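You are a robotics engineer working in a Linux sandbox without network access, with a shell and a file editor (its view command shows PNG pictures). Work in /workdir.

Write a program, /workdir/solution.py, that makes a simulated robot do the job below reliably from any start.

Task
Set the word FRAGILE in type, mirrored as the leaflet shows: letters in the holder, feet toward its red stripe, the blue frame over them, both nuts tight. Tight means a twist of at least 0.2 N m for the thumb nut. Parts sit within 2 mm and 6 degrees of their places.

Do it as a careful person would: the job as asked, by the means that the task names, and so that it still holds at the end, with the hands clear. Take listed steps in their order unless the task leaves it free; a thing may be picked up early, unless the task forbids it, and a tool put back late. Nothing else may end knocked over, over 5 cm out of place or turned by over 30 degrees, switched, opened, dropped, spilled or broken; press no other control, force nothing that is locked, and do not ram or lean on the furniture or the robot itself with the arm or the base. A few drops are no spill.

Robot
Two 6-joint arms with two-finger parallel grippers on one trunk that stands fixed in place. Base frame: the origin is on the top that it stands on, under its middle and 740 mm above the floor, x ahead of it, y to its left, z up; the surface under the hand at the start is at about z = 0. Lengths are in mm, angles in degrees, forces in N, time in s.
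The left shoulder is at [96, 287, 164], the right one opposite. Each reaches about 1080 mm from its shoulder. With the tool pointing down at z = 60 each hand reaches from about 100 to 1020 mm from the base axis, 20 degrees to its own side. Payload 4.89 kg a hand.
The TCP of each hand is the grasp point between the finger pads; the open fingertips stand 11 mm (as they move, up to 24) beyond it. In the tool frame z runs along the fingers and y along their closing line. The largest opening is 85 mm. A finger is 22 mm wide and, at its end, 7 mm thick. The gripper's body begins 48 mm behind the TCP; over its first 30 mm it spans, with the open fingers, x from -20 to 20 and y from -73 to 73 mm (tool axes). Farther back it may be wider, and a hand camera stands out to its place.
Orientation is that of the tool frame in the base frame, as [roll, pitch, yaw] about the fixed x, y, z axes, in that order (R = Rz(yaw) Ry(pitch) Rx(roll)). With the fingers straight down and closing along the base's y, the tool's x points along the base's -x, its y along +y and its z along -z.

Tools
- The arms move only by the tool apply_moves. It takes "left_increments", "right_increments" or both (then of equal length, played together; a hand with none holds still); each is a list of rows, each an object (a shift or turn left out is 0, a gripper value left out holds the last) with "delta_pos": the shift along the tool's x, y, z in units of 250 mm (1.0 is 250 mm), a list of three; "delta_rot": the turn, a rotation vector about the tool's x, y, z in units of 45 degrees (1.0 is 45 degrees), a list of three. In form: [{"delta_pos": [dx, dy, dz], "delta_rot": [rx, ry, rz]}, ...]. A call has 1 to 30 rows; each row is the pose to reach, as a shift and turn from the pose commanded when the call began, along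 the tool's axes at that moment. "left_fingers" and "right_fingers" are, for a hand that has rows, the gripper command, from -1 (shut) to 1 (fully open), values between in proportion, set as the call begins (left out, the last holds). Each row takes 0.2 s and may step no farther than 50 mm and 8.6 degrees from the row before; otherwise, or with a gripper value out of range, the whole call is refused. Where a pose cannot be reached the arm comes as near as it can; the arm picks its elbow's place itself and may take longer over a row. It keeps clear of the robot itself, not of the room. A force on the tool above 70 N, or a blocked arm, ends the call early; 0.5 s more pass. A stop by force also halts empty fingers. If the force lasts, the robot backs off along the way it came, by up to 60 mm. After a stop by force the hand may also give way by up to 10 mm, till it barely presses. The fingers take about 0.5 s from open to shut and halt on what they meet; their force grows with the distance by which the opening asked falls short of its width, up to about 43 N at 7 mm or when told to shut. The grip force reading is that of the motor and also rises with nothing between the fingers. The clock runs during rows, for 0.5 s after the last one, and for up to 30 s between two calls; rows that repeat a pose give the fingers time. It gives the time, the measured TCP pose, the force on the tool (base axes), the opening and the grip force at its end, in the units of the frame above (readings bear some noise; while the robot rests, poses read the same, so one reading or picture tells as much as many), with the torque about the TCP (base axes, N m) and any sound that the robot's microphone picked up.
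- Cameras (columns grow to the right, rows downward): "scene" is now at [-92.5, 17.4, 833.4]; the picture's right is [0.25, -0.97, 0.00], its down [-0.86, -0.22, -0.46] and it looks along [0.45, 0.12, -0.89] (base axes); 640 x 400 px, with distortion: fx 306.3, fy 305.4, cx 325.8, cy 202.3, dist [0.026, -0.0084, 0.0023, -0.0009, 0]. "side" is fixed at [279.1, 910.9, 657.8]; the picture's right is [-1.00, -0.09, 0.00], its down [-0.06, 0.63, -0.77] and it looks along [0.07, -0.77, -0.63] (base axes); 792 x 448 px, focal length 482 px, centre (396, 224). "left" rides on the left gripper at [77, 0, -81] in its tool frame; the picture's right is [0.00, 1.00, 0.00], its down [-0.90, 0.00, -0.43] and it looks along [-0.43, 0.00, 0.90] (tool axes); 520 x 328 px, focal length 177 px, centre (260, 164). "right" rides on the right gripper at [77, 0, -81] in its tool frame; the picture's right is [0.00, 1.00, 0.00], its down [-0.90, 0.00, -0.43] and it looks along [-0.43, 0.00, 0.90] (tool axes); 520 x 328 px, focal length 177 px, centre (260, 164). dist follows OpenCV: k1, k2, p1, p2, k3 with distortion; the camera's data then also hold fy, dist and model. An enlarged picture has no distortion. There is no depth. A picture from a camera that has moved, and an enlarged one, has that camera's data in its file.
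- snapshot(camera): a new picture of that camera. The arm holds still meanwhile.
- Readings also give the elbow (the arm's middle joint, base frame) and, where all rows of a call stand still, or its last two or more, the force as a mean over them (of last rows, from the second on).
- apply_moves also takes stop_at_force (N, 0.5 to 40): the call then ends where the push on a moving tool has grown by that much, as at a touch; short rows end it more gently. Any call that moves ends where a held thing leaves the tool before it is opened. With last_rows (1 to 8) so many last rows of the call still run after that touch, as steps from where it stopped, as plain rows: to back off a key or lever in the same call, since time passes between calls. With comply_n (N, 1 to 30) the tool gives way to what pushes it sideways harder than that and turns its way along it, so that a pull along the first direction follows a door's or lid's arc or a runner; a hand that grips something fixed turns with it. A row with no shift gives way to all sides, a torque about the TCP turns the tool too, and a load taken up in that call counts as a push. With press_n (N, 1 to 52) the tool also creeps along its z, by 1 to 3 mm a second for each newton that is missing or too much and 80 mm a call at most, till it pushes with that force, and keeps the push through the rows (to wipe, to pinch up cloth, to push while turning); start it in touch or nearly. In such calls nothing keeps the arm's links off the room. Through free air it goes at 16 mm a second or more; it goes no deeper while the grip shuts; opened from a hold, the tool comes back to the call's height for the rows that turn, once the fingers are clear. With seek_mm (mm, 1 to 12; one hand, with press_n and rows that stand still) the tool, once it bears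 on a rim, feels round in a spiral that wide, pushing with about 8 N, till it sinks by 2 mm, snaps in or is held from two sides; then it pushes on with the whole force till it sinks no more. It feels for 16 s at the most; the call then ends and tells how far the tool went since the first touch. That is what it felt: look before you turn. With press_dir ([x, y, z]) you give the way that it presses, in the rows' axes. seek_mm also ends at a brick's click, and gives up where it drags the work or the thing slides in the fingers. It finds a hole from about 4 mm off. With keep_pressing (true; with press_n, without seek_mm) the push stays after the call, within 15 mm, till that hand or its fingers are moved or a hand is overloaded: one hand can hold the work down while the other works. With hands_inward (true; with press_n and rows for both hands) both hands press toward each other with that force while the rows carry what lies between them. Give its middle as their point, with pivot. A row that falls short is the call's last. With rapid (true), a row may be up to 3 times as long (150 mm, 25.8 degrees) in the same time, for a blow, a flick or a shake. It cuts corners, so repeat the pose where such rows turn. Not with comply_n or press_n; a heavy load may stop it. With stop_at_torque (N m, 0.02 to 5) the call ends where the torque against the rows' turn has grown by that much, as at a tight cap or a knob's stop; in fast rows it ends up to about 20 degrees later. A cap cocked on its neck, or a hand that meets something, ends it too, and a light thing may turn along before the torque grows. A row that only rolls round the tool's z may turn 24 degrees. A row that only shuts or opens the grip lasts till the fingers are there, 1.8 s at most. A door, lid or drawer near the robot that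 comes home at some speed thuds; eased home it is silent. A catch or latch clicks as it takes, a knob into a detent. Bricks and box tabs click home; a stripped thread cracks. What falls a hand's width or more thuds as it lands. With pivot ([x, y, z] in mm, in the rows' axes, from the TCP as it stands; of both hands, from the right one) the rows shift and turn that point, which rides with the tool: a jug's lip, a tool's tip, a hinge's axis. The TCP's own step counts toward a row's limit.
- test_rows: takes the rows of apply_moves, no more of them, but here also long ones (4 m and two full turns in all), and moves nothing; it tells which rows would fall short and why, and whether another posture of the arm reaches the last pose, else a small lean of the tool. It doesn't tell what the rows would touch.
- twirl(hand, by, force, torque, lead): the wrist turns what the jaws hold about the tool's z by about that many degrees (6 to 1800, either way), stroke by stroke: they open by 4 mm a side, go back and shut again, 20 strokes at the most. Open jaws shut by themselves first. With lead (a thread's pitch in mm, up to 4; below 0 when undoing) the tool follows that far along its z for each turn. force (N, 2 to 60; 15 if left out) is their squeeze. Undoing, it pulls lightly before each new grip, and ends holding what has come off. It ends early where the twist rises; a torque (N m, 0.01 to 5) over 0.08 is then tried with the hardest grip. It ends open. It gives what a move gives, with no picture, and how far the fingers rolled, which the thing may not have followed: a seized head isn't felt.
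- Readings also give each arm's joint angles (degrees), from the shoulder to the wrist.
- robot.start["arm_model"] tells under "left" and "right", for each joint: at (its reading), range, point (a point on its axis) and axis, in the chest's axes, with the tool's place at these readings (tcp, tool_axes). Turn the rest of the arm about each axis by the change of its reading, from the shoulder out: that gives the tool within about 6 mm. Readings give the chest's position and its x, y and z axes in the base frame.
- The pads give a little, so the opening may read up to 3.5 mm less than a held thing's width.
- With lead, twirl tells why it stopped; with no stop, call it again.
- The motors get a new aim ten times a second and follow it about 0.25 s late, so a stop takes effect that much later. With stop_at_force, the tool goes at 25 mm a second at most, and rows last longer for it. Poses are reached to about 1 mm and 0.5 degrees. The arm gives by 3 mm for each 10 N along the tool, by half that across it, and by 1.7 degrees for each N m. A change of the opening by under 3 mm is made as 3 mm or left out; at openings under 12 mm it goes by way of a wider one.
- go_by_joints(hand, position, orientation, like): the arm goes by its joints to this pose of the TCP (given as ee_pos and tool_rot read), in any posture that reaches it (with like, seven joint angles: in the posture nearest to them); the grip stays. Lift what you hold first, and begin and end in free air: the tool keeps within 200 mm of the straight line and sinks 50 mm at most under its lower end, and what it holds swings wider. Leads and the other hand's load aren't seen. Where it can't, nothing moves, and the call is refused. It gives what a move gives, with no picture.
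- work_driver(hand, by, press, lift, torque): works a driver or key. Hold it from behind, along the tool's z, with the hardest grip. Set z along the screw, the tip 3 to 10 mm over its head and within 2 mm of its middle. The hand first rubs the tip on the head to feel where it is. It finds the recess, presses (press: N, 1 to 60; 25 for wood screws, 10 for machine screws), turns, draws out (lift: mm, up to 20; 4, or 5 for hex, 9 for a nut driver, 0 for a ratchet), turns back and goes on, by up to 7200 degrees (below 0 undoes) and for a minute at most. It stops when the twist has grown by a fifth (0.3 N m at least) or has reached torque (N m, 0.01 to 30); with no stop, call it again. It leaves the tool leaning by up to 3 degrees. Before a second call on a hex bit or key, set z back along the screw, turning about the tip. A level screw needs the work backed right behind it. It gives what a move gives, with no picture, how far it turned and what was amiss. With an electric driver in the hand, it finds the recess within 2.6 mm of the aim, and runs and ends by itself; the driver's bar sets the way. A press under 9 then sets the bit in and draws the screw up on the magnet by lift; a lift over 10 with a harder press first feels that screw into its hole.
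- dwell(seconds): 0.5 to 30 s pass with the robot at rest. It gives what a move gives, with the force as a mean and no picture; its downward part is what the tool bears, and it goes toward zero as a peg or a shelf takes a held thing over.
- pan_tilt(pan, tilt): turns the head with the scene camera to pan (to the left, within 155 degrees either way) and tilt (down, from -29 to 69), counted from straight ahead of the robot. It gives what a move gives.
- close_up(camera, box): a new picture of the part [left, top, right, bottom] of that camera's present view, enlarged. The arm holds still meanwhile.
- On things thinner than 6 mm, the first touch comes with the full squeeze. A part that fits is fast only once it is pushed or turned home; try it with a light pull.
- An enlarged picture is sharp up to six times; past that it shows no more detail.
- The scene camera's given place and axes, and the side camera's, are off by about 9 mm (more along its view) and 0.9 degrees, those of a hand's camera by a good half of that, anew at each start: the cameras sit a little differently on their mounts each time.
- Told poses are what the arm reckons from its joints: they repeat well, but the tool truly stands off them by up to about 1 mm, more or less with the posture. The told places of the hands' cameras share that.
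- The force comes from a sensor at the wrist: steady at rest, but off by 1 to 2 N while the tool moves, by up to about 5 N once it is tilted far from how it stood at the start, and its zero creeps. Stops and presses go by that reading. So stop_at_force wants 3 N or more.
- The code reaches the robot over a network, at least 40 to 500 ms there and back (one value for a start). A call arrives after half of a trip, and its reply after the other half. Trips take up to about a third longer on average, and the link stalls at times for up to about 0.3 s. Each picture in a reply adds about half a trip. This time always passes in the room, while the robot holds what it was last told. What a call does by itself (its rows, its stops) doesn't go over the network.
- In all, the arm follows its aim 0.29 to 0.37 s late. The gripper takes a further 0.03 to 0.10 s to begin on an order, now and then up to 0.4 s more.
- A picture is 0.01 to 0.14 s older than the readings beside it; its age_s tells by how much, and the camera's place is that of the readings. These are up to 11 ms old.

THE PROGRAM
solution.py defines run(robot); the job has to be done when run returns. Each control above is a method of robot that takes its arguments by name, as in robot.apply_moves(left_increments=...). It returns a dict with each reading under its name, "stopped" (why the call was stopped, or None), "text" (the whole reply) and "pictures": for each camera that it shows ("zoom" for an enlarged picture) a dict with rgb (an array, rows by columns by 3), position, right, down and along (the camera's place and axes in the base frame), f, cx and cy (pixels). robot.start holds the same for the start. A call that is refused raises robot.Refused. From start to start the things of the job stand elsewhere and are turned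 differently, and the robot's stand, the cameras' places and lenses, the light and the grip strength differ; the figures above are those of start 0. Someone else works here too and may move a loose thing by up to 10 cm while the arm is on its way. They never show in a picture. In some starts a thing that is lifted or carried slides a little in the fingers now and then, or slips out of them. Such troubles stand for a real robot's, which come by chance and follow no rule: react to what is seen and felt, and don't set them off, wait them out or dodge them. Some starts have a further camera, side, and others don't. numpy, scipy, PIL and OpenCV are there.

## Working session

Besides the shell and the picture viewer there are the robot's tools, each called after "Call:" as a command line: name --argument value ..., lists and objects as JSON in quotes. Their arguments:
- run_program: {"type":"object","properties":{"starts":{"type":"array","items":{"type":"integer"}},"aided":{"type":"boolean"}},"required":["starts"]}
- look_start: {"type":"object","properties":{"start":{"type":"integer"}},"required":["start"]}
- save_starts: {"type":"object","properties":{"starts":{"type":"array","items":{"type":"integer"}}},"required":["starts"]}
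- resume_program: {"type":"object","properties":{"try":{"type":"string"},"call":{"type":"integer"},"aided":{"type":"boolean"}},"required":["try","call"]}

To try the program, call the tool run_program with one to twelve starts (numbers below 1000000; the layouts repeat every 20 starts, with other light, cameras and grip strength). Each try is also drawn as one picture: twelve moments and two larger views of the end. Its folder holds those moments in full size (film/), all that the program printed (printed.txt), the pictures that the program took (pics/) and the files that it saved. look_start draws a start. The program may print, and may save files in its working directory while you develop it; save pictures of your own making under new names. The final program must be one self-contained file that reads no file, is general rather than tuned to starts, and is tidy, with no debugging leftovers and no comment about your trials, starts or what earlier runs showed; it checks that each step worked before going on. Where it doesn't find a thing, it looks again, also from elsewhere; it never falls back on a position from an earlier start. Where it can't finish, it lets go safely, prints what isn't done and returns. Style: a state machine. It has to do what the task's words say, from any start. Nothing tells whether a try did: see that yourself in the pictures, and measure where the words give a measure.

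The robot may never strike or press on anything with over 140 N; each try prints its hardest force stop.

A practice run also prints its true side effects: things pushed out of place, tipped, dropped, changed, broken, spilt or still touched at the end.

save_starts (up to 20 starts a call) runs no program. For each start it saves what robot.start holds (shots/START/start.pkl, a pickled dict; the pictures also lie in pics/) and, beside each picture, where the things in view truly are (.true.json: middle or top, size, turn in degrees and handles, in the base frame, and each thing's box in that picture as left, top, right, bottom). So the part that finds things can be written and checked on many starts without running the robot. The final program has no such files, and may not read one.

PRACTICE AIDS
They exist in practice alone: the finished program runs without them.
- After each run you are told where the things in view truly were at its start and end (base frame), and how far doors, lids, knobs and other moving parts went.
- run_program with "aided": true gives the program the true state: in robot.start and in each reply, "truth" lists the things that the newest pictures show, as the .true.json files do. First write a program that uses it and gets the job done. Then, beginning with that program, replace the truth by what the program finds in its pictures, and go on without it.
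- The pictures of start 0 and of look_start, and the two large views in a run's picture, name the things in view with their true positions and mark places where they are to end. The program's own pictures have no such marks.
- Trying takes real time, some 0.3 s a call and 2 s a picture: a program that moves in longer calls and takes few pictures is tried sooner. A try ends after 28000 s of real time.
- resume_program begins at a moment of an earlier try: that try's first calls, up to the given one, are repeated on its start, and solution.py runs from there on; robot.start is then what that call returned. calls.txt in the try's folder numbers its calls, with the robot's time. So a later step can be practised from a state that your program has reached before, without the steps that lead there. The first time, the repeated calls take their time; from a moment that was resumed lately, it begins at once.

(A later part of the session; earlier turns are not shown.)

```bash
cd /workdir/dev; cat parts/60_plan.py
```

```text
# ---------------------------------------------------------------- choosing a grip

STANDOFF = 75.0    # how far back along the fingers an approach begins
HOVER = 68.0       # the height at which a part's underside is carried
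CLUTTER = 44.0     # the height of the loose parts
SLACK = 15.0       # how much wider than a part the fingers open
STAGE = 10.0       # the cost of a stop on the table
TILTS = {1: [0], 2: [-90, 90], 3: [180]}    # how a part is set down when it has so many stops before it


@dataclass(eq=False)
class Faces:
    """Two opposite faces by which a part can be held."""
    across: np.ndarray
    width: float
    half: float      # half their breadth
    bottom: float
    top: float
    middle: tuple    # the point between them at which they are taken
    depth: float     # how far the fingertips reach past that
    lowest: float    # the height that fingers coming from above stay over
    least: float     # the area that a pad has to cover
    final: bool      # whether the part can be fitted by them

    def covered(self, grip, bottom, top):
        """The area under a pad, between two heights."""
        points = grid(np.arange(0.5 - self.half, self.half), np.arange(bottom + 0.5, top))
        points = points[..., :1] * cross(Z, self.across) + points[..., 1:2] * Z + (*self.middle[:2], 0)
        x, _, z = moved(inv(grip), points).T
        return np.sum(np.abs(x) < np.minimum(11, 8 + finger_reach(self.width) - z), where=z < finger_reach(self.width))


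def faces_of(part):
    if part.kind == 'frame':
        whole = [(Y, 47.8, (x, 0, 4)) for x in range(-105, 106, 35)]
        rails = [(Y, 10.4, (x, y, 4)) for x in range(-64, 65, 32) for y in (-18.7, 18.7)]
        ends = [(X, 51.1, (x, 0, 4)) for x in (-110.5, 110.5)]
        return [Faces(across, width, 12, 0, FRAME_HEIGHT, middle, depth, 0, 60, middle == (0, 0, 4) and depth > 0)
                for across, width, middle in whole + rails + ends for depth in (2.5, 0)]
    if part.kind != 'nut':
        return [Faces(Y, 24.8, 10.3, 9.5, 31, (0, 0, 23), 9, 10, 130, True),
                Faces(X, 20.6, 12.4, 0, 31, (0, 0, 22), 9, 2, 130, False)]
    up = part.pose[2, :3]
    ways = [unit(cross(up, Z))] if 8 < angle(up, Z) < 172 else [level(way) for way in range(15, 180, 30)]
    return [Faces(way, 25.1, 3.5, 4, NUT_HEIGHT, (0, 0, 8.5), 5.5, 1.5, 30, True) for way in ways]


@dataclass(eq=False)
class Plan:
    arm: Arm
    part: Sighting
    faces: Faces
    grip: np.ndarray           # the tool's pose in the part's frame
    cost: float
    goal: np.ndarray = None    # where the part is to go
    label: str = None          # its place in the holder, or None if it is set down for a new grip

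    @property
    def grasp(self):
        return self.part.pose @ self.grip

    @property
    def standoff(self):
        return self.grasp @ shift(z=-STANDOFF)

    def over(self, pose):
        """The tool's pose that holds the part over this pose of it, at carrying height."""
        lowest = moved(pose, SHAPES[self.part.kind].corners)[:, 2].min()
        return shift(z=max(HOVER - lowest, 20)) @ pose @ self.grip

    def balls(self):
        """The hand with the part in it."""
        points = moved(inv(self.grip), SHAPES[self.part.kind].points[::7])
        return np.vstack([hand_balls(self.faces.width), np.c_[points, np.ones(len(points))]])


class Planner:
    def __init__(self, bench, arms):
        self.bench, self.arms = bench, arms
        self.failures = []    # arm, tool pose and added cost of grips that didn't work

    def room(self, arm, floor, **choice):
        blocks = self.bench.blocks(floor, **choice)
        for other in self.arms:
            blocks.append((shift(*other.shoulder) @ shift(z=-80), (0, 0, 80), 80))
            if other is not arm:
                balls = np.vstack(other.link_balls(other.parking))
                blocks += [(shift(*ball[:3]), (0, 0, 0), ball[3]) for ball in balls]
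        return Room(blocks)

    def switch(self, arm):
        """The cost of going over to this arm."""
        return 1.5 * (arm.parked and not all(other.parked for other in self.arms))

    def effort(self, arm, pose, start=None):
        """The cost of a pose, counting the way there and earlier failures near it."""
        strain = arm.strain(pose)
        if np.isfinite(strain):
            strain += sum(cost for other, old, cost in self.failures if other is arm and max(gap(old, pose)) < 9)
            strain += abs(arm.roll(pose) - arm.roll(arm.aim if start is None else start)) / 250
        return strain + (self.switch(arm) if start is None else 0)

    def grips(self, part, floor, leans):
        """Grips as (faces, pose, cost) whose fingertips stay above the floor."""
        up = part.pose[2, :3]
        for faces, lean in itertools.product(faces_of(part), leans):
            along = turn(faces.across, lean)[:3, :3] @ -Z
            rise = up - faces.across * (up @ faces.across)
            if angle(-along, up) > 66:
                continue
            grip = axes(cross(faces.across, along), along,
                        faces.middle + (faces.depth - finger_reach(faces.width)) * along)
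            tips = np.vstack([hand_balls(faces.width + slack)[:36, :3] for slack in (0, SLACK)])
            if abs(lean) < 90:
                grip = shift(z=max(0, faces.lowest - moved(grip, tips)[:, 2].min())) @ grip
            grip = shift(*rise / (rise @ up) * max(0, floor - moved(part.pose @ grip, tips)[:, 2].min())) @ grip
            area = faces.covered(grip, faces.bottom, faces.top)
            if area < faces.least or (faces.bottom > 8 and faces.covered(grip, -1, faces.bottom - 0.5)):
                continue
            if not self.bench.on_boards(moved(part.pose @ grip, tips)):
                for way in (0, 180):
                    yield faces, grip @ turn(Z, way), 2 * faces.least / area + length(faces.middle[:2]) / 30

    def picks(self, part, floor, leans):
        """Plans, as yet without a goal, by which an arm gets a part off the table; the best first."""
        plans = []
        rooms = {arm: self.room(arm, floor - 2.1, without=part) for arm in self.arms}
        for (faces, grip, cost), arm in itertools.product(self.grips(part, floor, leans), self.arms):
            plan, hand = Plan(arm, part, faces, grip, cost), hand_balls(faces.width + SLACK)
            plan.cost += self.effort(arm, plan.grasp) + arm.strain(plan.standoff) / 2
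            if np.isfinite(plan.cost):
                way_in = [plan.grasp @ shift(z=-back) for back in (0, 12, 25, 45, STANDOFF)]
                if all(rooms[arm].clearance(arm.balls(pose, hand)) >= 2 for pose in way_in):
                    plans.append(plan)
        return sorted(plans, key=lambda plan: plan.cost)

    def into_holder(self, part, floor):
        """The best plan that takes a part straight to its place, or None."""
        if part.kind == 'frame' and self.bench.on_holder(part.pose):
            return None    # the letters that it fell on have to be checked first
        best = None
        for plan in (plan for plan in self.picks(part, floor, [0]) if plan.faces.final):
            arm, hand = plan.arm, hand_balls(plan.faces.width + SLACK)
            room = self.room(arm, 0, without=part, assembly=False)
            for label in self.bench.labels(part):
                for goal in (self.bench.holder @ seat for seat in seats(label)):
                    pose = goal @ plan.grip
                    cost = plan.cost + self.effort(arm, pose, plan.grasp) + length((goal - part.pose)[:3, 3]) / 500
                    if cost < (best.cost if best else np.inf) and room.clearance(arm.balls(pose, hand)) > 3:
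                        best = replace(plan, cost=cost, goal=goal, label=label)
        return best

    def free_spots(self, part):
        """Spots on the bare table with room all round, near the part and apart from each other."""
        bases = [(shift(*arm.shoulder[:2]), (0, 0, 100), 170) for arm in self.arms]
        room, spots = Room(self.bench.blocks(-200, without=part) + bases), []
        ranked = [(max(0, 75 - room.clearance(np.array([[*spot[:2], 20, 0]]))), spot) for spot in self.bench.bare]
        for crowding, spot in sorted(ranked, key=lambda item: 8 * item[0] + length(item[1] - part.middle)):
            if crowding < 35 and all(length(spot - other) > 55 for other in spots):
                spots.append(spot)
        return spots[:10]

    def set_downs(self, plan, attitude, spots):
        """The plan with each of its best goals off the holder, in this attitude."""
        arm, shape, plans = plan.arm, SHAPES[plan.part.kind], []
        if angle((attitude @ plan.grip)[:3, 2], -Z) > 66:
            return
        goals = [(rank / 6, resting(shape, turn(Z, yaw) @ attitude, spot))
                 for rank, spot in enumerate(spots) for yaw in range(0, 360, 30)]
        if plan.part.kind == 'frame':
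            goals += [(-1, pose) for pose in self.bench.on_risers()]
        for cost, goal in goals:
            cost += plan.cost + self.effort(arm, goal @ plan.grip, plan.grasp)
            if np.isfinite(cost):
                plans.append(replace(plan, cost=cost, goal=goal))
        room, hand = self.room(arm, -1.5, without=plan.part), hand_balls(plan.faces.width + SLACK)
        body = np.c_[shape.points[::5], np.zeros(len(shape.points[::5]))]
        for plan in sorted(plans, key=lambda plan: plan.cost)[:40]:
            balls = [arm.balls(plan.goal @ plan.grip @ shift(z=-back), hand) for back in (0, 25, 50)]
            balls.append(np.c_[moved(plan.goal, body[:, :3]) + 3 * Z, body[:, 3]])
            if room.clearance(np.vstack(balls)) > 2:
                yield plan

    def by_stages(self, part, floor, stages):
        """The best plan that sets a part down from where it gets to its place with fewer stages, or None."""
        spots, plans = self.free_spots(part), []
        for plan in self.picks(part, floor, [0] if part.kind == 'frame' else range(-165, 181, 15)):
            attitudes = [turn(plan.faces.across, way) for way in TILTS[stages]]
            if len(plans) < 16:
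                plans += [option for attitude in attitudes
                          for option in itertools.islice(self.set_downs(plan, attitude, spots), 2)]
        for plan in sorted(plans, key=lambda plan: plan.cost):
            staged = replace(part, pose=plan.goal)
            self.bench.replace(part, staged)
            onward = (part.kind == 'letter' and stages == 1) or self.plan(staged, stages - 1)
            self.bench.replace(staged, part)
            if onward:
                return replace(plan, cost=plan.cost + STAGE * stages)
        return None

    def plan(self, part, stages):
        """A plan that needs this many stops off the holder, or None. The fingertips stay high if they can."""
        if stages > 1 and part.kind == 'frame':
            return None
        lowest = moved(part.pose, SHAPES[part.kind].corners)[:, 2].min()
        for floor in (BOARD_HEIGHT + 1, 1.5)[:1 + (lowest < 3)]:
            plan = self.by_stages(part, floor, stages) if stages else self.into_holder(part, floor)
            if plan:
                return plan
        return None

    def best(self, parts):
        plans = []
        for stages in range(len(TILTS) + 1):
            plans += filter(None, (self.plan(part, stages) for part in parts))
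            if any(plan.cost < STAGE * (stages + 1) + 2 for plan in plans):
                break
        return min(plans, key=lambda plan: plan.cost, default=None)
```

```bash
cd /workdir/dev; cat parts/70_job.py
```

```text
# ---------------------------------------------------------------- the job

State = Enum('State', 'SURVEY TAKE_STOCK CHOOSE SEARCH INSPECT APPROACH PICK CARRY SET_DOWN ALIGN INSERT CHECK '
                      'RUN_DOWN TIGHTEN VERIFY RECOVER GIVE_UP DONE')
MOST_SETBACKS, MOST_STEPS, MOST_ATTEMPTS = 18, 600, 4
LEAD = 1.0                                         # of the studs' thread
SEAT_TORQUE, TORQUE, LEAST_TORQUE = 0.3, 0.28, 0.23    # N m: while spinning; at rest, aimed for and accepted


class Job:
    """The state machine: each state is a method that gives the next state or raises a Setback."""

    def __init__(self, robot):
        self.link = Link(robot)
        self.arms = [Arm(self.link, name) for name in ('left', 'right')]
        self.bench = Bench()
        self.planner = Planner(self.bench, self.arms)
        self.head = self.head_views = self.sighted = None
        self.part = self.plan = self.label = None
        self.views = []                       # of the part that is to be taken
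        self.gripped = self.descent = None    # the grip as it was taken; the tool's way from over a place into it
        self.holding, self.swept, self.attempts = False, False, 0

    def run(self):
        state, setbacks = State.SURVEY, 0
        for step in itertools.count():
            try:
                state = getattr(self, state.name.lower())()
            except Exception as setback:    # whatever went wrong, the hands have to come clear
                print(f'{state.name}: {setback}')
                setbacks += 1
                state = State.DONE if state is State.GIVE_UP else State.RECOVER
            if state is State.DONE:
                return
            if setbacks > MOST_SETBACKS or step > MOST_STEPS:
                state = State.GIVE_UP

    # ---- moving and looking

    def park(self, arm):
        if not arm.parked:
            routes = [] if self.bench.leaflet is None else arm.routes(
                arm.aim, arm.parking, self.planner.room(arm, CLUTTER), hand_balls(arm.opening))
            arm.follow(next(filter(arm.can_follow, routes), None) or arm.high_road(arm.aim, arm.parking))

    def travel(self, arm, pose, hand=None):
        """Takes a hand to a pose by a clear way; tells whether there was one."""
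        room = self.planner.room(arm, CLUTTER, doubt=6 if self.bench.holder is not None else 25)
        for legs in arm.routes(arm.aim, pose, room, hand_balls(arm.opening) if hand is None else hand):
            for other in self.arms:
                if other is not arm:
                    self.park(other)
            if arm.can_follow(legs):
                self.arm = arm
                arm.follow(legs)
                return True
        return False

    def calibrate_camera(self, arm):
        if not arm.camera.calibrated:
            arm.set_fingers(OPEN)
            view = arm.camera.look(moved(arm.pose, -30 * Z), 1.6)
            arm.camera.calibrated = calibrate(view, OPEN) > 0.72
        return arm.camera.calibrated

    def look_at(self, target, distance, zoom, side=None, arm=None):
        """A hand camera's view of a target, from above or from a side, or None if no hand gets there."""
        options = [(cost + self.planner.switch(each) + 3 * (each is not (arm or each)), each, pose)
                   for each in self.arms for cost, pose in each.viewpoints(target, distance, side)]
        rooms, tried = {each: self.planner.room(each, CLUTTER, doubt=20) for each in self.arms}, []
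        for _, each, pose in sorted(options, key=lambda option: option[0]):
            fresh = len(tried) < 12 and all(other is not each or gap(old, pose)[1] > 35 for other, old in tried)
            if fresh and rooms[each].clearance(each.balls(pose, hand_balls(OPEN))) > 6:
                if self.travel(each, pose) and self.calibrate_camera(each):
                    return each.look(target, zoom)
                tried.append((each, pose))
        return None

    def head_tiles(self):
        """Enlarged views of the head camera that cover the table."""
        if self.head is None:
            self.link.call('pan_tilt', pan=0, tilt=62)
            self.head = Camera(self.link.robot, 'scene', lambda: np.eye(4), (20, 20, 20, 0.08, 0.08, 0.9))
        head = self.head
        pixels = head.pixels(grid(range(0, 661, 30), range(-510, 631, 30))).reshape(-1, 2)
        zoom = min(6, 1600 / head.focal)
        size, overlap = head.size / zoom, 0.074 * head.focal
        low, high = np.maximum(pixels.min(0), 0), np.minimum(pixels.max(0), head.size)
        counts = np.ceil((high - low - overlap) / (size - overlap)).astype(int)
        centres = np.array(list(itertools.product(*map(np.linspace, low + size / 2, high - size / 2, counts))))
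        return [head.enlarge(centre, zoom) for centre in centres
                if (np.abs(pixels - centre) < (size - overlap) / 2).all(1).any()]

    def holder_views(self, pose):
        """Measures the holder from both its sides and tells its ends apart by the stripe; gives the views."""
        bench, sides = self.bench, sorted((pose[:3, 1], -pose[:3, 1]), key=lambda side: side[0])
        views = [self.look_at(moved(pose, 20 * Z), 200, 1.3, unit(Z + 0.6 * side)) for side in sides]
        views = list(filter(None, views))
        fits = bench.agree_on_holder(pose, views)
        matches = [(view, found.pose) for view, found in zip(views, fits) if found.share > 0.38]
        if not matches:
            raise Setback("the holder wasn't found")
        views, sights = zip(*matches)
        poses = [levelled(np.mean(sights, 0)) @ turn(Z, way) for way in (0, 180)]
        for view, sight in zip(views, sights):
            view.told = poses[0] @ inv(sight) @ view.told
        redness = [stripe_redness(pose, views) for pose in poses]
        redness = [0.35 if value is None else value for value in redness]
        if abs(redness[0] - redness[1]) > 0.2:
            bench.holder = poses[np.argmax(redness)]
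        elif bench.holder is not None and gap(poses[0], bench.holder)[1] < 45:
            bench.holder = poses[0]
        else:
            raise Setback("the holder's stripe wasn't found")
        return views

    def identify(self, part, side, arm):
        """Takes a close look at a part from one side; gives the part as it turns out to be, or None."""
        frame = part.kind == 'frame'
        view = self.look_at(part.middle, 230 if frame else 175, 1.3 if frame else 2.2, side, arm)
        if view is None:
            return None
        self.views = [view]
        if frame:
            found = refit(part, [view], 25)
            return found if found and found.share > 0.55 else None
        spot = part.middle * (1, 1, 0) + self.bench.ground(part.middle) * Z
        found = recognise(view, spot, 14, self.bench.taken(but=part))
        if found and found.kind == 'letter' and found.pose[2, 2] > -0.5:
            facing = self.look_at(found.middle, 190, 2.6, unit(found.pose[:3, 2] + 0.8 * Z))
            found = facing and refit(found, [view, facing], 6)
            found = found and (named(found, facing) or found)
            self.views = [facing, view]
        return found

    def see_holder(self, view, screens):
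        """The holder's pose as one close view shows it."""
        found = self.bench.find_holder(self.bench.holder, view, screens)
        if found is None:
            raise Setback("the holder isn't where it was")
        self.bench.holder = levelled(found.pose)
        return found.pose

    def see_held(self, view):
        """Measures how the part sits in the fingers; gives its pose, or None if it isn't seen there."""
        kind = self.plan.part.kind
        found = in_fingers(kind, self.gripped, view)
        if found.share < 0.5:
            return None
        pose = shift(*unit(view.eye - found.pose[:3, 3]) * (0.3 if kind == 'nut' else 1.1)) @ found.pose
        self.plan.grip = inv(pose) @ view.tool    # from so near, a part seems a little farther off than it is
        return pose

    def seen_in_place(self, label, views):
        """A part's pose in the holder's frame, or None; one that should be there gets a second, closer look."""
        bench = self.bench
        pose = bench.seated(label, views, read=label not in bench.fitted)
        if pose is None and label in bench.fitted:
            view = self.look_at(moved(bench.holder @ PLACES[label], 10 * Z), 190, 1.1 if label == 'frame' else 1.8)
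            if view:
                self.see_holder(view, [])
                pose = bench.seated(label, [view], read=False)
        return pose

    def held_middle(self):
        return moved(self.arm.pose @ inv(self.plan.grip), SHAPES[self.plan.part.kind].middle)

    def lower(self, height):
        """Lowers the held part till it touches, which is expected at about this height."""
        arm = self.arm
        drop = moved(arm.aim @ inv(self.plan.grip), SHAPES[self.plan.part.kind].corners)[:, 2].min() - height
        resting_pose = shift(z=-drop) @ arm.aim
        if not arm.feel(shift(z=min(drop, 14)) @ resting_pose, 4, 5):
            arm.feel(shift(z=-6) @ resting_pose, 1.5, 4)

    def let_go(self, slack):
        """Opens the fingers a little and draws them back."""
        arm = self.arm
        arm.set_fingers(min(arm.opening + slack, OPEN))
        self.holding = False
        if arm.play(arm.path(arm.aim, arm.aim @ shift(z=-55), step=20)):
            arm.go(shift(z=40) @ arm.aim, 20)

    # ---- the states

    def survey(self):
        for arm in self.arms:
            self.park(arm)
            arm.set_fingers(OPEN)
        self.head_views, self.swept = self.head_tiles(), False
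        bench, overview = self.bench, Overview(self.head_views)
        frame = bench.sight_frame(overview) if bench.wanted == ['frame'] else None
        if frame is not None and bench.on_holder(frame):    # it hides the holder, so it has to come off first
            bench.list_parts(overview)
            return State.CHOOSE
        self.sighted = bench.sight_holder(overview)
        return State.TAKE_STOCK

    def take_stock(self):
        bench = self.bench
        views = self.holder_views(levelled(self.sighted))
        labels = [*bench.fitted, *bench.wanted]
        for step in reversed(STEPS):
            for label in (label for label in step if label in labels):
                bench.record(label, self.seen_in_place(label, views))
            if any(label in bench.fitted for label in step):
                break    # what lies under a fitted part can't have left
        sighted = min((self.sighted @ turn(Z, way) for way in (0, 180)), key=lambda pose: gap(pose, bench.holder)[1])
        view = self.head_views[0]
        self.head.error = inv(view.told) @ bench.holder @ inv(sighted) @ view.pose
        fit(bench.assembly, bench.holder, self.head_views, FIXED, (2, 1.5, 1, 1, 0.7, 0.7), camera=self.head)
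        bench.list_parts(Overview(self.head_views))
        return State.CHOOSE

    def choose(self):
        bench = self.bench
        for self.label in NUTS:
            if self.label in bench.fitted and self.label not in bench.tight:
                return State.RUN_DOWN
        self.label = None
        if not bench.wanted:
            return State.VERIFY
        self.plan = self.planner.best([part for part in bench.loose if bench.labels(part)])
        if self.plan is None:
            return State.SEARCH
        self.part = self.plan.part
        return State.INSPECT

    def search(self):
        """Looks with a hand at what the head couldn't tell, and then all over the table."""
        bench = self.bench
        doubtful = [part for part in bench.loose if part.kind == 'letter' or bench.labels(part)]
        for self.part in (part for part in doubtful if not part.inspected):
            self.plan = None
            return State.INSPECT
        self.plan = self.planner.best([part for part in doubtful if bench.needs(part)])
        if self.plan:
            self.part = self.plan.part
            return State.INSPECT
        if bench.unclear:
            spot = bench.unclear.pop(0)
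            view = self.look_at(spot + 17 * Z, 175, 2.2)
            bench.replace(None, view and recognise(view, spot, 22, bench.taken()))
        elif not self.swept:
            self.swept = True
            targets = grid((160, 330, 480), (450, 160, -130, -400)).reshape(-1, 3)
            views = filter(None, (self.look_at(target, 290, 1.3) for target in targets))
            bench.collect(Overview(list(views)), np.False_)
        else:
            raise Setback(f"no part that can be taken was found for: {', '.join(bench.wanted)}")
        return State.CHOOSE

    def inspect(self):
        """A first close look at the part, from another side than the one from which it is to be taken."""
        bench, plan, part = self.bench, self.plan, self.part
        arm, across = (plan.arm, plan.grasp[:3, 1]) if plan else (self.arm, Y)
        sides = sorted((unit(Z + 0.45 * way * across) for way in (-1, 1)), key=lambda side: min(
            (cost for cost, _ in arm.viewpoints(part.middle, 175, side)), default=np.inf))
        found = next(filter(None, (self.identify(part, side, plan and arm) for side in sides)), None)
        bench.replace(part, None)
        if found is None:
            bench.refuted.append(part.middle)
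            raise Setback(f"the {part.kind} isn't where it was seen")
        for label in bench.labels(found):
            if length(found.pose[:3, 3] - moved(bench.holder, PLACES[label][:3, 3])) < 9:
                self.label = label
                if self.confirm(self.views[-1]):
                    return State.CHOOSE
        self.part = replace(found, inspected=True)
        bench.replace(None, self.part)
        return State.APPROACH if bench.needs(self.part) else State.CHOOSE

    def approach(self):
        """Brings the open hand before the part and looks once more, at the part and at its neighbours."""
        bench, arrived = self.bench, None
        for _ in range(10):
            self.plan = plan = self.planner.best([self.part])
            if plan is None:
                return State.CHOOSE
            arm = plan.arm
            if arrived is arm and max(gap(arm.aim, plan.standoff)) < 14:
                arm.set_fingers(plan.faces.width + SLACK)
                return State.PICK
            if not self.travel(arm, plan.standoff):
                self.planner.failures.append((arm, plan.grasp, np.inf))
                continue
            if not self.calibrate_camera(arm):
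                raise Setback(f"the {arm.name} camera doesn't see its fingers")
            arm.set_fingers(plan.faces.width + SLACK)
            view = arm.look(self.part.middle, 1.1 if self.part.kind == 'frame' else 2.2)
            arrived, views = arm, self.views + [view]
            found = refit(self.part, views, 6)
            if found is None:
                raise Setback(f"the {self.part.kind} isn't where it was seen")
            bench.replace(self.part, found)
            self.part = found
            for other in bench.loose:
                if other is not found and other.kind != 'frame' and length(other.middle - found.middle) < 80:
                    bench.replace(other, refit(other, views, 8) or other)
        raise Setback(f'no way to the {self.part.kind} was found')

    def pick(self):
        arm, plan = self.arm, self.plan
        lifted, room = plan.over(plan.part.pose), self.planner.room(arm, CLUTTER, without=plan.part)
        if not arm.can_follow([[plan.grasp], [lifted]]):
            self.planner.failures.append((arm, plan.grasp, np.inf))
            return State.APPROACH
        if not any(arm.can_follow([[lifted], *legs, [plan.goal @ plan.grip]])
                   for legs in arm.routes(lifted, plan.over(plan.goal), room, plan.balls())):
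            self.planner.failures += [(arm, plan.goal @ plan.grip, 6), (arm, plan.grasp, 4)]
            return State.APPROACH
        self.planner.failures.append((arm, plan.grasp, 3))
        arm.go(plan.standoff)
        if arm.feel(plan.grasp, 5, 8) and gap(arm.pose, plan.grasp)[0] > 2.5:
            raise Setback('the fingers met something')
        arm.set_fingers(0)
        if not -3.7 < arm.opening - plan.faces.width < 1.7:
            raise Setback(f'the fingers missed the {plan.part.kind}')
        self.holding, self.label, self.gripped, self.attempts = True, plan.label, plan.grip, 0
        self.bench.replace(plan.part, None)
        return State.CARRY

    def carry(self):
        arm, plan = self.arm, self.plan
        arm.go(plan.over(plan.part.pose), 20)
        if not self.travel(arm, plan.over(plan.goal), plan.balls()):
            raise Setback(f'there is no way on with the {plan.part.kind}')
        return State.ALIGN if plan.label else State.SET_DOWN

    def set_down(self):
        """Sets the part down off the holder, to be taken anew."""
        arm, plan = self.arm, self.plan
        self.see_held(arm.look(self.held_middle(), 1.15 if plan.part.kind == 'frame' else 1.8))
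        pose, hand = plan.goal @ plan.grip, hand_balls(plan.faces.width + SLACK)
        if np.isfinite(arm.strain(pose)) and self.planner.room(arm, -1).clearance(arm.balls(pose, hand)) > 1:
            arm.go(plan.over(plan.goal))
        self.lower(moved(plan.goal, SHAPES[plan.part.kind].corners)[:, 2].min())
        self.bench.replace(None, replace(plan.part, pose=arm.pose @ inv(plan.grip), inspected=False))
        self.let_go(SLACK)
        return State.SURVEY if plan.part.kind == 'frame' else State.CHOOSE

    def align(self):
        """Brings the part right over its place, seeing both in one picture."""
        arm, plan, shape = self.arm, self.plan, SHAPES[self.plan.part.kind]
        for _ in range(4):
            view = arm.look(self.held_middle() - 16 * Z, 1.15 if plan.label == 'frame' else 1.8)
            held = self.see_held(view)
            if held is None or angle(held[:3, 2], -view.tool[:3, 2]) > 25:
                raise Setback(f"the {plan.part.kind} doesn't sit right in the fingers")
            holder = self.see_holder(view, [(shape, held)])
            plan.goal = min((holder @ seat for seat in seats(plan.label)), key=lambda goal: gap(goal, held)[1])
            if plan.part.kind == 'nut':
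                plan.goal = axes(held[:3, 0], Z, self.bench.find_stud(plan.label, holder, view, [(shape, held)])[:3, 3])
            self.descent = inv(view.tool) @ plan.goal @ plan.grip
            underside = shape.corners[shape.corners[:, 2] < 0.1]
            miss = moved(held, underside) - moved(plan.goal, underside)
            if length(miss[:, :2]).max() < 1.2:
                break
            seat = arm.aim @ self.descent
            arm.go(shift(z=HOVER - plan.goal[2, 3]) @ seat)
            self.descent = inv(arm.aim) @ seat
        return State.INSERT

    def insert(self):
        arm, plan = self.arm, self.plan
        seat = arm.aim @ self.descent
        first_touch, seated, force = {'frame': (30, 2.5, 14), 'nut': (12, 7.4, 5)}.get(plan.part.kind, (10, 2.2, 8))
        if not arm.feel(shift(z=first_touch) @ seat, 5, 6):
            arm.feel(shift(z=-2.5) @ seat, 1.5, force)
        height = arm.pose[2, 3] - seat[2, 3]
        if height > seated:
            self.attempts += 1
            arm.go(shift(z=HOVER - plan.goal[2, 3]) @ seat, 10)
            if self.attempts == MOST_ATTEMPTS:
                raise Setback(f'the {plan.label} stops {height:.0f} mm above its place')
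            return State.ALIGN
        if plan.part.kind == 'nut':
            self.bench.record(plan.label, shift(z=height) @ PLACES[plan.label])
            arm.set_fingers(plan.faces.width + 11)
            self.holding = False
            return State.RUN_DOWN
        self.let_go(11)
        return State.CHECK

    def confirm(self, view):
        """Records the part that is being fitted if the view shows it in its place; tells whether it does."""
        bench, label = self.bench, self.label
        self.see_holder(view, [(SHAPES[kind_of(label)], bench.holder @ PLACES[label])])
        bench.record(label, bench.seated(label, [view]))
        return label in bench.fitted

    def check(self):
        label, holder = self.label, self.bench.holder
        middle = moved(holder @ PLACES[label], SHAPES[kind_of(label)].middle)
        zoom = 1.1 if label == 'frame' else 1.8
        if not self.confirm(self.arm.look(middle, zoom)):
            view = self.look_at(middle, 190, zoom, unit(Z - 0.6 * holder[:3, 1] * np.sign(holder[0, 1])))
            if not (view and self.confirm(view)):
                raise Setback(f"the {label} isn't in its place")
        return State.CHOOSE

    def run_down(self):
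        """Spins a nut down its stud till it bears on the frame."""
        bench, label = self.bench, self.label
        above = PLACES[label][:3, 3] + (6.5 + finger_reach(25)) * Z
        if length(self.arm.aim[:3, 3] - moved(bench.holder, above)) > 25:
            options = [(arm, arm.rolled(moved(bench.holder, above + 50 * Z), -Z, roll))
                       for arm in self.arms for roll in (-90, 0, 90)]
            options.sort(key=lambda option: self.planner.effort(*option))
            if not any(self.travel(arm, pose) and self.calibrate_camera(arm) for arm, pose in options):
                raise Setback(f'no hand gets to the {label}')
            self.arm.set_fingers(40)
            self.see_holder(self.arm.look(moved(bench.holder, above - 24 * Z), 1.8), [])
        arm, centre = self.arm, moved(bench.holder, above)
        for _ in range(4):
            pose = arm.rolled(centre, -Z, arm.roll(arm.aim))
            if arm.feel(pose, 5, 10) and gap(arm.pose, pose)[0] > 3:
                raise Setback(f'the fingers met something at the {label}')
            stopped = self.link.call('twirl', hand=arm.name, by=1800, lead=LEAD, torque=SEAT_TORQUE)
            arm.aim = arm.pose
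            centre[:2] = arm.pose[:2, 3]
            if stopped:
                break
        if arm.opening < 20:
            raise Setback(f"the {label} isn't between the fingers")
        return State.TIGHTEN

    def tighten(self):
        """Turns the nut on slowly. Its thread drags while it turns, so only the twist that stays at rest counts."""
        arm, bench, label = self.arm, self.bench, self.label
        if arm.roll(arm.aim) > 70:
            arm.go(arm.aim @ turn(Z, -120))
        zero, most = arm.resting_torque(3), 0.0
        arm.set_fingers(0)
        for _ in range(18):
            arm.follow([[arm.aim @ turn(Z, way) for way in np.linspace(0, 5, 41)[1:]]])
            most = max(most, arm.resting_torque(8) - zero)
            if most > TORQUE:
                break
        nut = inv(bench.holder) @ arm.pose @ turn(Z, 15)
        self.let_go(12)
        if most < LEAST_TORQUE:
            raise Setback(f'the {label} holds only {most:.2f} N m')
        print(f'The {label} holds {most:.2f} N m.')
        bench.tight.add(label)
        bench.record(label, nut)
        return State.CHOOSE

    def verify(self):
        bench = self.bench
        views = self.holder_views(bench.holder)
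        amiss = [label for label in PLACES if self.seen_in_place(label, views) is None]
        for arm in self.arms:
            self.park(arm)
        print(f"Not seen in place: {', '.join(amiss)}." if amiss else f'{WORD} is set, framed and clamped.')
        return State.DONE

    def recover(self):
        """Puts back what the hand still holds and draws it clear."""
        arm, plan = self.arm, self.plan
        arm.aim = arm.pose
        if self.holding and arm.opening > 5:
            self.holding = False
            arm.go(raised(arm.aim, plan.over(arm.aim @ inv(plan.grip))[2, 3]), 10)
            shape = SHAPES[plan.part.kind]
            homes = self.bench.on_risers() if plan.part.kind == 'frame' else [plan.part.pose]
            home = min(homes, key=lambda pose: self.planner.effort(arm, pose @ plan.grip, arm.aim))
            back = shift(*(moved(home, shape.middle) - self.held_middle())[:2]) @ arm.aim
            if not self.travel(arm, plan.over(home), plan.balls()):
                self.travel(arm, back, plan.balls())
            self.lower(moved(home, shape.corners)[:, 2].min())
        self.holding = False
        if arm.aim[2, 3] < CLUTTER + 50:
            arm.set_fingers(min(arm.opening + 11, plan.faces.width + SLACK) if plan else arm.opening)
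            for way in (-arm.aim[:3, 2], Z, unit(arm.parking[:3, 3] - arm.aim[:3, 3])):
                if not arm.feel(shift(*55 * way) @ arm.aim, 8, 12):
                    break
        return State.SURVEY

    def give_up(self):
        bench = self.bench
        undone = [label for label in PLACES if label not in (bench.tight if label in NUTS else bench.fitted)]
        print(f"Giving up. Not done: {', '.join(undone) or 'the last check'}.")
        self.recover()
        for arm in self.arms:
            self.park(arm)
        return State.DONE


def run(robot):
    Job(robot).run()
```

```bash
cd /workdir/dev; cat tail_dbg.py; cat mk.sh lg.sh rv.py sub.py; cat t44.py; ls /workdir/tries | tail -20; ls /workdir
```

```text
# ======== development logging (not part of the final file)
import pickle as _pk, time as _time, builtins as _bi, traceback as _tb
np.set_printoptions(suppress=True)
_LOG = open('log.txt', 'w'); _J = [None]; _REC = []
def _t(): return _J[0].link.reading.get('time_s', 0) if _J[0] else 0
def log(*a): _LOG.write(f'{_t():7.1f} ' + ' '.join(map(str, a)) + '\n'); _LOG.flush()
def print(*a): log('##', *a); _bi.print(f'{_t():.0f}', *[str(x)[:150] for x in a])
def _p(T): return np.r_[T[:3, 3].round(1), round(np.degrees(np.arctan2(T[1, 0], T[0, 0])), 1), round(angle(T[:3, 2], Z), 1)].tolist()
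_N = [0]; _TR = [None]
class _R:
    def __init__(s, r): s.r = r
    def __getattr__(s, n):
        f = getattr(s.r, n)
        if n not in ('close_up', 'test_rows', 'apply_moves', 'twirl'): return f
        def g(**k):
            r = f(**k)
            if n == 'close_up': _TR[0] = r.get('truth')
            if n == 'test_rows' and 'every row is in reach' not in r['text']: log('   test_rows', len(list(k.values())[0]), r['text'][:260].replace('\n', ' '))
            if r.get('sound') or 'sound' in r['text']: log('   sound', r.get('sound') or r['text'][r['text'].index('sound'):][:100])
            return r
        return g
_ST = [None]; DROPS = []
def run(robot):
    _RNG[0] = np.random.default_rng(int(abs(robot.start['left_ee_pos'][0]) * 10))
    Job(_R(robot)).run()
_vi = View.__init__
def _vinit(self, rgb, told, focal, centre, camera):
    _vi(self, rgb, told, focal, centre, camera); _N[0] += 1; self.n = _N[0]
    _pk.dump(dict(rgb=cv2.imencode('.png', rgb)[1], told=told, focal=focal, centre=centre, name=camera.name, mount=camera.mount, error=camera.error,
                  opening=_J[0].link.reading.get(camera.name + '_width'), truth=_TR[0]), open(f'v{self.n:03d}.pkl', 'wb'))
View.__init__ = _vinit
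def _wrap(cls, name, show):
    f = getattr(cls, name) if cls else globals()[name]
    def g(*a, **k):
        t = _time.process_time(); r = f(*a, **k)
        try: s = show(r, *a, **k)
        except Exception as e: s = 'LOGERR ' + repr(e)
        if s is not None: log('  ', name, s, f'[{_time.process_time() - t:.1f}s]')
        return r
    setattr(cls, name, g) if cls else globals().__setitem__(name, g)
def _s(x): return x and f'{x.kind} {_p(x.pose)} sh {x.share:.2f} ev {x.evidence:.0f}'
_wrap(None, 'recognise', lambda r, v, spot, *a: f'v{v.n} {spot.round()} -> {_s(r)}')
_wrap(None, 'refit', lambda r, p, vs, *a: f'{[v.n for v in vs]} {p.kind} {_p(p.pose)} -> {_s(r)}')
_wrap(None, 'calibrate', lambda r, v, o: f'v{v.n} {r:.2f} {untwist(v.camera.error).round(2)}')
_wrap(Bench, 'seated', lambda r, b, l, vs, **k: f'{l} {[v.n for v in vs]} {r is not None and _p(r)} sh {_BF[0].share:.2f}')
_wrap(Planner, 'best', lambda r, *a: r and f'{r.part.kind} {r.arm.name} {r.label} cost {r.cost:.1f} w {r.faces.width} grasp {_p(r.grasp)} goal {_p(r.goal)}')
_wrap(Job, 'travel', lambda r, j, arm, pose, *a, **k: f'{arm.name} {_p(pose)} {r}')
_wrap(Job, 'holder_views', lambda r, j, p: f'{[v.n for v in r]} {_p(j.bench.holder)}')
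_wrap(Job, 'see_held', lambda r, j, v: f'v{v.n} {r is not None and _p(r)} sh {_IF[0].share:.2f} slid {(moved(inv(j.plan.grip), SHAPES[j.plan.part.kind].middle) - moved(inv(j.gripped), SHAPES[j.plan.part.kind].middle)).round(1)} {untwist(inv(j.plan.grip) @ j.gripped)[4]:.1f}d')
_wrap(Arm, 'feel', lambda r, a, p, *x: f'{r} to {_p(p)} at {_p(a.pose)} F {a.force}')
_wrap(Arm, 'resting_torque', lambda r, a, n: f'{r:.3f} w {a.opening} roll {a.roll(a.pose):.0f}')
_wrap(Bench, 'find_holder', lambda r, b, p, v, *a: f'v{v.n} {r and (_p(r.pose), round(float(r.share), 2))}')
_wrap(Arm, 'set_fingers', lambda r, a, o: f'{o} -> {a.opening}')
_wrap(Link, 'call', lambda r, l, c, **k: (f'{c} {r} ' + (' '.join(x for x in l.reading['text'].splitlines() if x.startswith(('fingers r', 'strokes'))) if c == 'twirl' else '')) if r or c == 'twirl' else None)
_LF = [None]; _fit = fit
def fit(*a, **k):
    _LF[0] = _fit(*a, **k); return _LF[0]
_BF = [None]; _IF = [None]; _bf = best_fit; _inf = in_fingers
def best_fit(x):
    _BF[0] = _bf(x); return _BF[0]
def in_fingers(*a):
    _IF[0] = _inf(*a); return _IF[0]
_ins = Job.insert
def _insert(j):
    n = j.attempts; z = (j.arm.aim @ j.descent)[2, 3]; r = _ins(j)
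    if j.attempts > n: print('retry', j.label)
    return r
Job.insert = _insert
_RNG = [None]; FLIP = [0]; QUICK = [0]
_carry = Job.carry
def _c(j):
    p, a = j.plan, j.arm
    k = 'letter' if p.part.kind in WORD else p.part.kind
    if k in DROPS and p.label and (k != 'letter' or _RNG[0].random() < 0.3):
        DROPS.remove(k); a.go(p.over(p.part.pose), 20)
        legs = next(a.routes(a.aim, p.over(p.goal), j.planner.room(a, CLUTTER), p.balls()))
        poses = [q for leg in legs for q in a.path(leg[0], leg[0]) + leg]
        n = int(_RNG[0].uniform(0.2, 1.05) * len(poses))
        a.follow([poses[:n + 1]])
        q = shift(z=8) @ a.aim @ turn(X, _RNG[0].uniform(-18, 18))
        if a.can_follow([[q]]): a.go(q)
        a.set_fingers(a.opening + 15); a.set_fingers(0)
        raise Setback(f'practice drop of {p.part.kind} at {_p(a.pose)}')
    return _carry(j)
Job.carry = _c
_choose, _into, _STEPS = Job.choose, Planner.into_holder, STEPS
def _ch(j):
    nuts = [x for x in j.bench.loose if x.kind == 'nut']
    if FLIP[0] and nuts:
        FLIP[0] = 0; TILTS[1] = [-120, 120]
        Planner.into_holder = lambda s, part, floor: part.pose[2, 2] < -0.4 and Plan(s.arms[0], part, None, np.eye(4), 0, part.pose)
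        j.plan = j.planner.best(nuts)
        if j.plan:
            j.part = j.plan.part; j.views = []; log('FLIP'); _FL[0] = 1
            return State.APPROACH
        TILTS[1] = [0]; Planner.into_holder = _into
    if _FL[0]:
        _FL[0] = 0; TILTS[1] = [0]; Planner.into_holder = _into
        return State.SURVEY
    return _choose(j)
_FL = [0]
Job.choose = _ch
_rd = Job.run_down
def _r(j):
    if not QUICK[0]: return _rd(j)
    if j.arm.aim[2, 3] < 80: j.let_go(1)
    j.bench.tight.add(j.label); return State.CHOOSE
Job.run_down = _r
_wrap(Bench, 'find_stud', lambda r, b, l, h, v, s: f'v{v.n} {_p(r)} off {(r - h @ PLACES[l])[:3, 3].round(1)} sh {_LF[0].share:.2f}')
_wrap(Bench, 'agree_on_holder', lambda r, b, p, vs: f'{[(_p(x.pose), round(float(x.share), 2)) for x in r]}')
def _state(name):
    f = getattr(Job, name)
    def g(self):
        _J[0] = self; _ST[0] = name; log(name.upper(), self.label or '')
        b = self.bench
        _REC.append((name, _N[0], dict(holder=b.holder, leaflet=b.leaflet, risers=b.risers, fitted=b.fitted, bare=b.bare, boards=b.boards if name == 'choose' and _REC[-1][0] == 'take_stock' else None, tight=set(b.tight),
                                       loose=[(x.kind, x.pose) for x in b.loose]), self.plan and self.plan.grip, self.label))
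        _pk.dump(_REC, open('states.pkl', 'wb'))
        if name == STOP_AT and len(b.fitted) >= STOP_FITTED: return State.DONE
        try: return f(self)
        except Exception as e:
            if not isinstance(e, Setback): print('CRASH', _tb.format_exc()[-140:]); log(_tb.format_exc())
            raise
    setattr(Job, name, g)
STOP_AT, STOP_FITTED = None, 0
for _st in State:
    if _st is not State.DONE: _state(_st.name.lower())
#!/bin/bash
# mk.sh [extra python lines]: builds solution.py with the debug tail;  mk.sh final: clean file
cd /workdir/dev
if [ "$1" = final ]; then cat parts/*.py > ../solution.py; else { cat parts/*.py tail_dbg.py; echo "$1"; } > ../solution.py; fi
python -m pyflakes ../solution.py 2>/dev/null; python -c "import ast;ast.parse(open('/workdir/solution.py').read())"; wc -l ../solution.py
#!/bin/bash
# lg.sh run from to : compact log
f=$(ls -d /workdir/runs/*$1 | tail -1)/log.txt
grep -v 'recognise.*None' $f | awk -v a=$2 -v b=$3 '$1>=a && $1<=b' | grep -v -e 'call apply_moves.*as much as was asked' -e "${4:-zzzz}" | sed 's/; the commanded.*//; s/ \[0\.[0-9]s\]//; s/,//g; s/  */ /g' | cut -c1-165
# views of a logged run
from refit import *
import sys
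class C: pass
def rundir(r): return sorted(glob.glob(f'/workdir/runs/*{r}'))[-1]
def rview(r,n):
    d=pickle.load(open(f'{rundir(r)}/v{n:03d}.pkl','rb')); c=C(); c.mount,c.error,c.name=d['mount'],d['error'],d['name']; c.spread=[5,5,5,.6,.6,.6]
    d['rgb']=cv2.imdecode(d['rgb'],1); v=d['view']=View(d['rgb'],d['told'],d['focal'],d['centre'],c); v.d=d; v.n=n
    if d['opening'] is not None: v.screens=[(finger_screen(d['opening']),v.tool)]
    return v
def rbench(r,n):
    """bench at the last state entered before view n"""
    S=[s for s in pickle.load(open(f'{rundir(r)}/states.pkl','rb')) if s[1]<n][-1]; b=S[2]; B=Bench()
    B.holder,B.leaflet,B.risers,B.bare=b['holder'],b['leaflet'],b['risers'],b['bare']; B.loose=[Sighting(k,p,1,1) for k,p in b['loose']]
    B.boards=([s[2].get('boards') for s in pickle.load(open(f'{rundir(r)}/states.pkl','rb')) if s[1]<n and s[2].get('boards') is not None] or [np.zeros((1,3))])[-1]
    for l,p in b['fitted'].items(): B.record(l,p)
    B.grip,B.label,B.state=S[3],S[4],S[0]
    return B
def P(T): return np.r_[T[:3, 3].round(1), round(np.degrees(np.arctan2(T[1, 0], T[0, 0])), 1), round(angle(T[:3, 2], Z), 1)].tolist()
def pic(v,items=(),k=1,text=''):
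    im=draw(sol,v.d,items,k); cv2.putText(im,f'v{v.n} {text}',(3,15),0,.55,(255,255,255),2); return im
if __name__=='__main__':
    mont([pic(rview(sys.argv[1],int(n))) for n in sys.argv[2:]],3,'/tmp/v/a.png')
def sub(f,a,b,n=1):
    s=open('/workdir/dev/parts/'+f).read(); assert s.count(a)>=1,(f,a); assert n==0 or s.count(a)==n,(f,a,s.count(a)); open('/workdir/dev/parts/'+f,'w').write(s.replace(a,b))
def between(f,a,b,new):
    s=open('/workdir/dev/parts/'+f).read(); i=s.index(a); j=s.index(b,i) if b else len(s); open('/workdir/dev/parts/'+f,'w').write(s[:i]+new+s[j:])
from rv import *
from t17 import arms
for r,n,p in (('026_start211',149,(226.6,366.9,131.8,54.6)),('026_start214',150,(232.8,387.1,107.8,15))):
    B=rbench(r,n); A=arms(); a=A[1]; Pn=Planner(B,A); a.aim=shift(*p[:3])@turn(Z,p[3])@turn(X,179.4)
    room=Pn.room(a,CLUTTER); hand=hand_balls(85)
    print('roll',a.roll(a.aim),'heading',a.posture(a.aim)[1],'stretch',a.posture(a.aim)[3],'routes',[sum(map(len,l)) for l in a.routes(a.aim,a.parking,room,hand)])
    for h in HEIGHTS[2:]:
        poses=sum(a.high_road(a.aim,a.parking,h),[])
        print(h,' '.join(f'{room.clearance(a.balls(q,hand)):.0f}/{a.posture(q)[3]:.0f}' for q in poses[:22]))
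dev
pics
runs
shots
solution.py
start0ls: cannot access '/workdir/tries': No such file or directory
```

```bash
cd /workdir/dev; export OMP_NUM_THREADS=1; python t44.py; cat t17.py; cat refit.py | head -40; ls /workdir/runs | tail -12
```

```text
roll -165.96559879390455 heading 68.6336621013261 stretch 725.2113707220747 routes [57]
150 17/731 30/716 46/701 62/687 76/674 80/660 86/648 94/636 104/624 115/613 128/603 140/593 137/583 136/575 135/567 136/559 137/553 140/547 143/541 147/536 152/532 158/529
210 16/737 13/752 28/737 29/722 32/708 39/695 48/681 59/669 71/656 85/644 100/633 115/622 131/612 137/602 136/592 135/584 136/575 137/568 140/561 143/554 147/548 152/543
290 16/738 13/752 -3/768 -30/786 -26/771 -18/756 -7/741 6/727 22/713 38/700 54/687 72/674 89/662 107/650 125/639 137/628 136/617 135/607 136/598 137/588 140/580 143/572
360.0 16/737 14/751 0/766 -26/783 -41/801 -36/821 -31/805 -21/790 -9/774 6/760 21/745 38/731 55/717 73/703 90/690 108/677 126/664 137/652 136/640 135/629 136/618 137/607
roll -126.32066217742643 heading 68.67783852730233 stretch 740.6319067614136 routes []
150 4/752 26/732 49/713 72/695 75/677 82/660 92/644 105/629 121/614 137/601 143/589 140/578 140/567 141/558 143/550 147/543 152/537 159/532 166/528 173/524 181/522 190/521
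210 8/750 -2/761 -4/773 17/753 29/734 34/715 43/697 55/680 71/664 89/648 108/633 128/620 143/606 140/594 140/583 141/573 143/563 147/555 152/547 159/541 166/535 173/530
290 7/751 -3/762 -8/775 -17/790 -21/806 -21/786 -14/766 -2/747 15/729 34/711 55/694 77/677 99/661 121/646 143/632 140/618 140/605 141/593 143/582 147/571 152/562 159/553
360.0 5/752 -4/766 -13/782 -17/800 -30/819 -26/840 -25/819 -17/799 -3/779 15/759 35/740 56/722 78/704 100/687 123/671 143/655 140/640 140/625 141/611 143/598 147/586 152/574
# offline planner test
from refit import *
import sys
from multiprocessing import Pool
R=pickle.load(open('data/benches.pkl','rb'))
def arms():
    out=[]
    for n in('left','right'):
        a=Arm.__new__(Arm); a.name=n; a.side=1 if n=='right' else -1; a.shoulder=np.array([60.,-420*a.side,164]); a.parking=a.tucked(-150*a.side); a.aim=a.parking; out.append(a)
    return out
def one(s):
    r=R[s]; B=Bench(); B.holder,B.leaflet,B.risers,B.bare=r['holder'],r['leaflet'],r['risers'],r['bare']; B.loose=[Sighting(k,p,1,1) for k,p in r['loose']]
    B.boards=np.zeros((1,3)); A=arms(); P=Planner(B,A); out=[]
    while B.wanted and len(out)<20:
        t=time.time(); p=P.best([x for x in B.loose if B.needs(x)])
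        if p is None: out.append(f'NONE {B.wanted}'); break
        a=p.arm
        for o in A:
            if o is not a: o.aim=o.parking
        r1=next(a.routes(a.aim,p.standoff,P.room(a,CLUTTER),hand_balls(p.faces.width+SLACK)),None)
        r2=next(a.routes(p.over(p.part.pose),p.over(p.goal),P.room(a,CLUTTER,without=p.part),p.balls()),None)
        a.aim=p.over(p.goal)
        n=lambda r:'X' if r is None else sum(map(len,r))
        out.append(f"{p.part.kind}{a.name[0]}"+('' if p.label else f"[stage lean {angle(p.grasp[:3,2],-Z):.0f}>{angle((p.goal@p.grip)[:3,2],-Z):.0f} tilt>{angle(p.goal[:3,2],Z):.0f} w{p.faces.width:.0f} at {p.goal[:2,3].round()}]")+f"({p.cost:.0f},{n(r1)},{n(r2)},{time.time()-t:.0f}s)")
        if p.label: B.replace(p.part,None); B.record(p.label,inv(B.holder)@p.goal)
        else: B.replace(p.part,replace(p.part,pose=p.goal))
    return f'{s} '+' '.join(out)
if __name__=="__main__":
 S=[int(a) for a in sys.argv[1:]] or list(R)
 print("\n".join(Pool(2).map(one,S)))
from ds import *
sol=load_code(); from sol import *
np.set_printoptions(suppress=True,linewidth=200)
def score(S,items,sig=0.3):
    tot=0
    for view,pose,*sc in items:
        P,st,w=S.outline(pose,view,*sc)
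        if len(P)<4: continue
        _,_,off,stg=edge_offsets(view,moved(pose,P),st@pose[:3,:3].T,0.9)
        tot+=(w*stg*np.exp(-.5*(off/sig)**2)).sum()/w.sum()
    return tot/len(items)
def descend(make,p,items,steps,names=None,sig=0.3):
    p=np.array(p,float); best=score(make(p),items,sig)
    for h in steps:
        for k in range(len(p)):
            for d in (h,-h):
                moved_=False
                while True:
                    q=p.copy(); q[k]+=d
                    try: v=score(make(q),items,sig)
                    except Exception: break
                    if v>best+1e-4: best,p,moved_=v,q,True
                    else: break
                if moved_: break
        print(h,round(best,4),p.round(2),flush=True)
    return p
025_start190
025_start192
025_start193
025_start195
026_start201
026_start203
026_start204
026_start206
026_start207
026_start209
026_start211
026_start214
```

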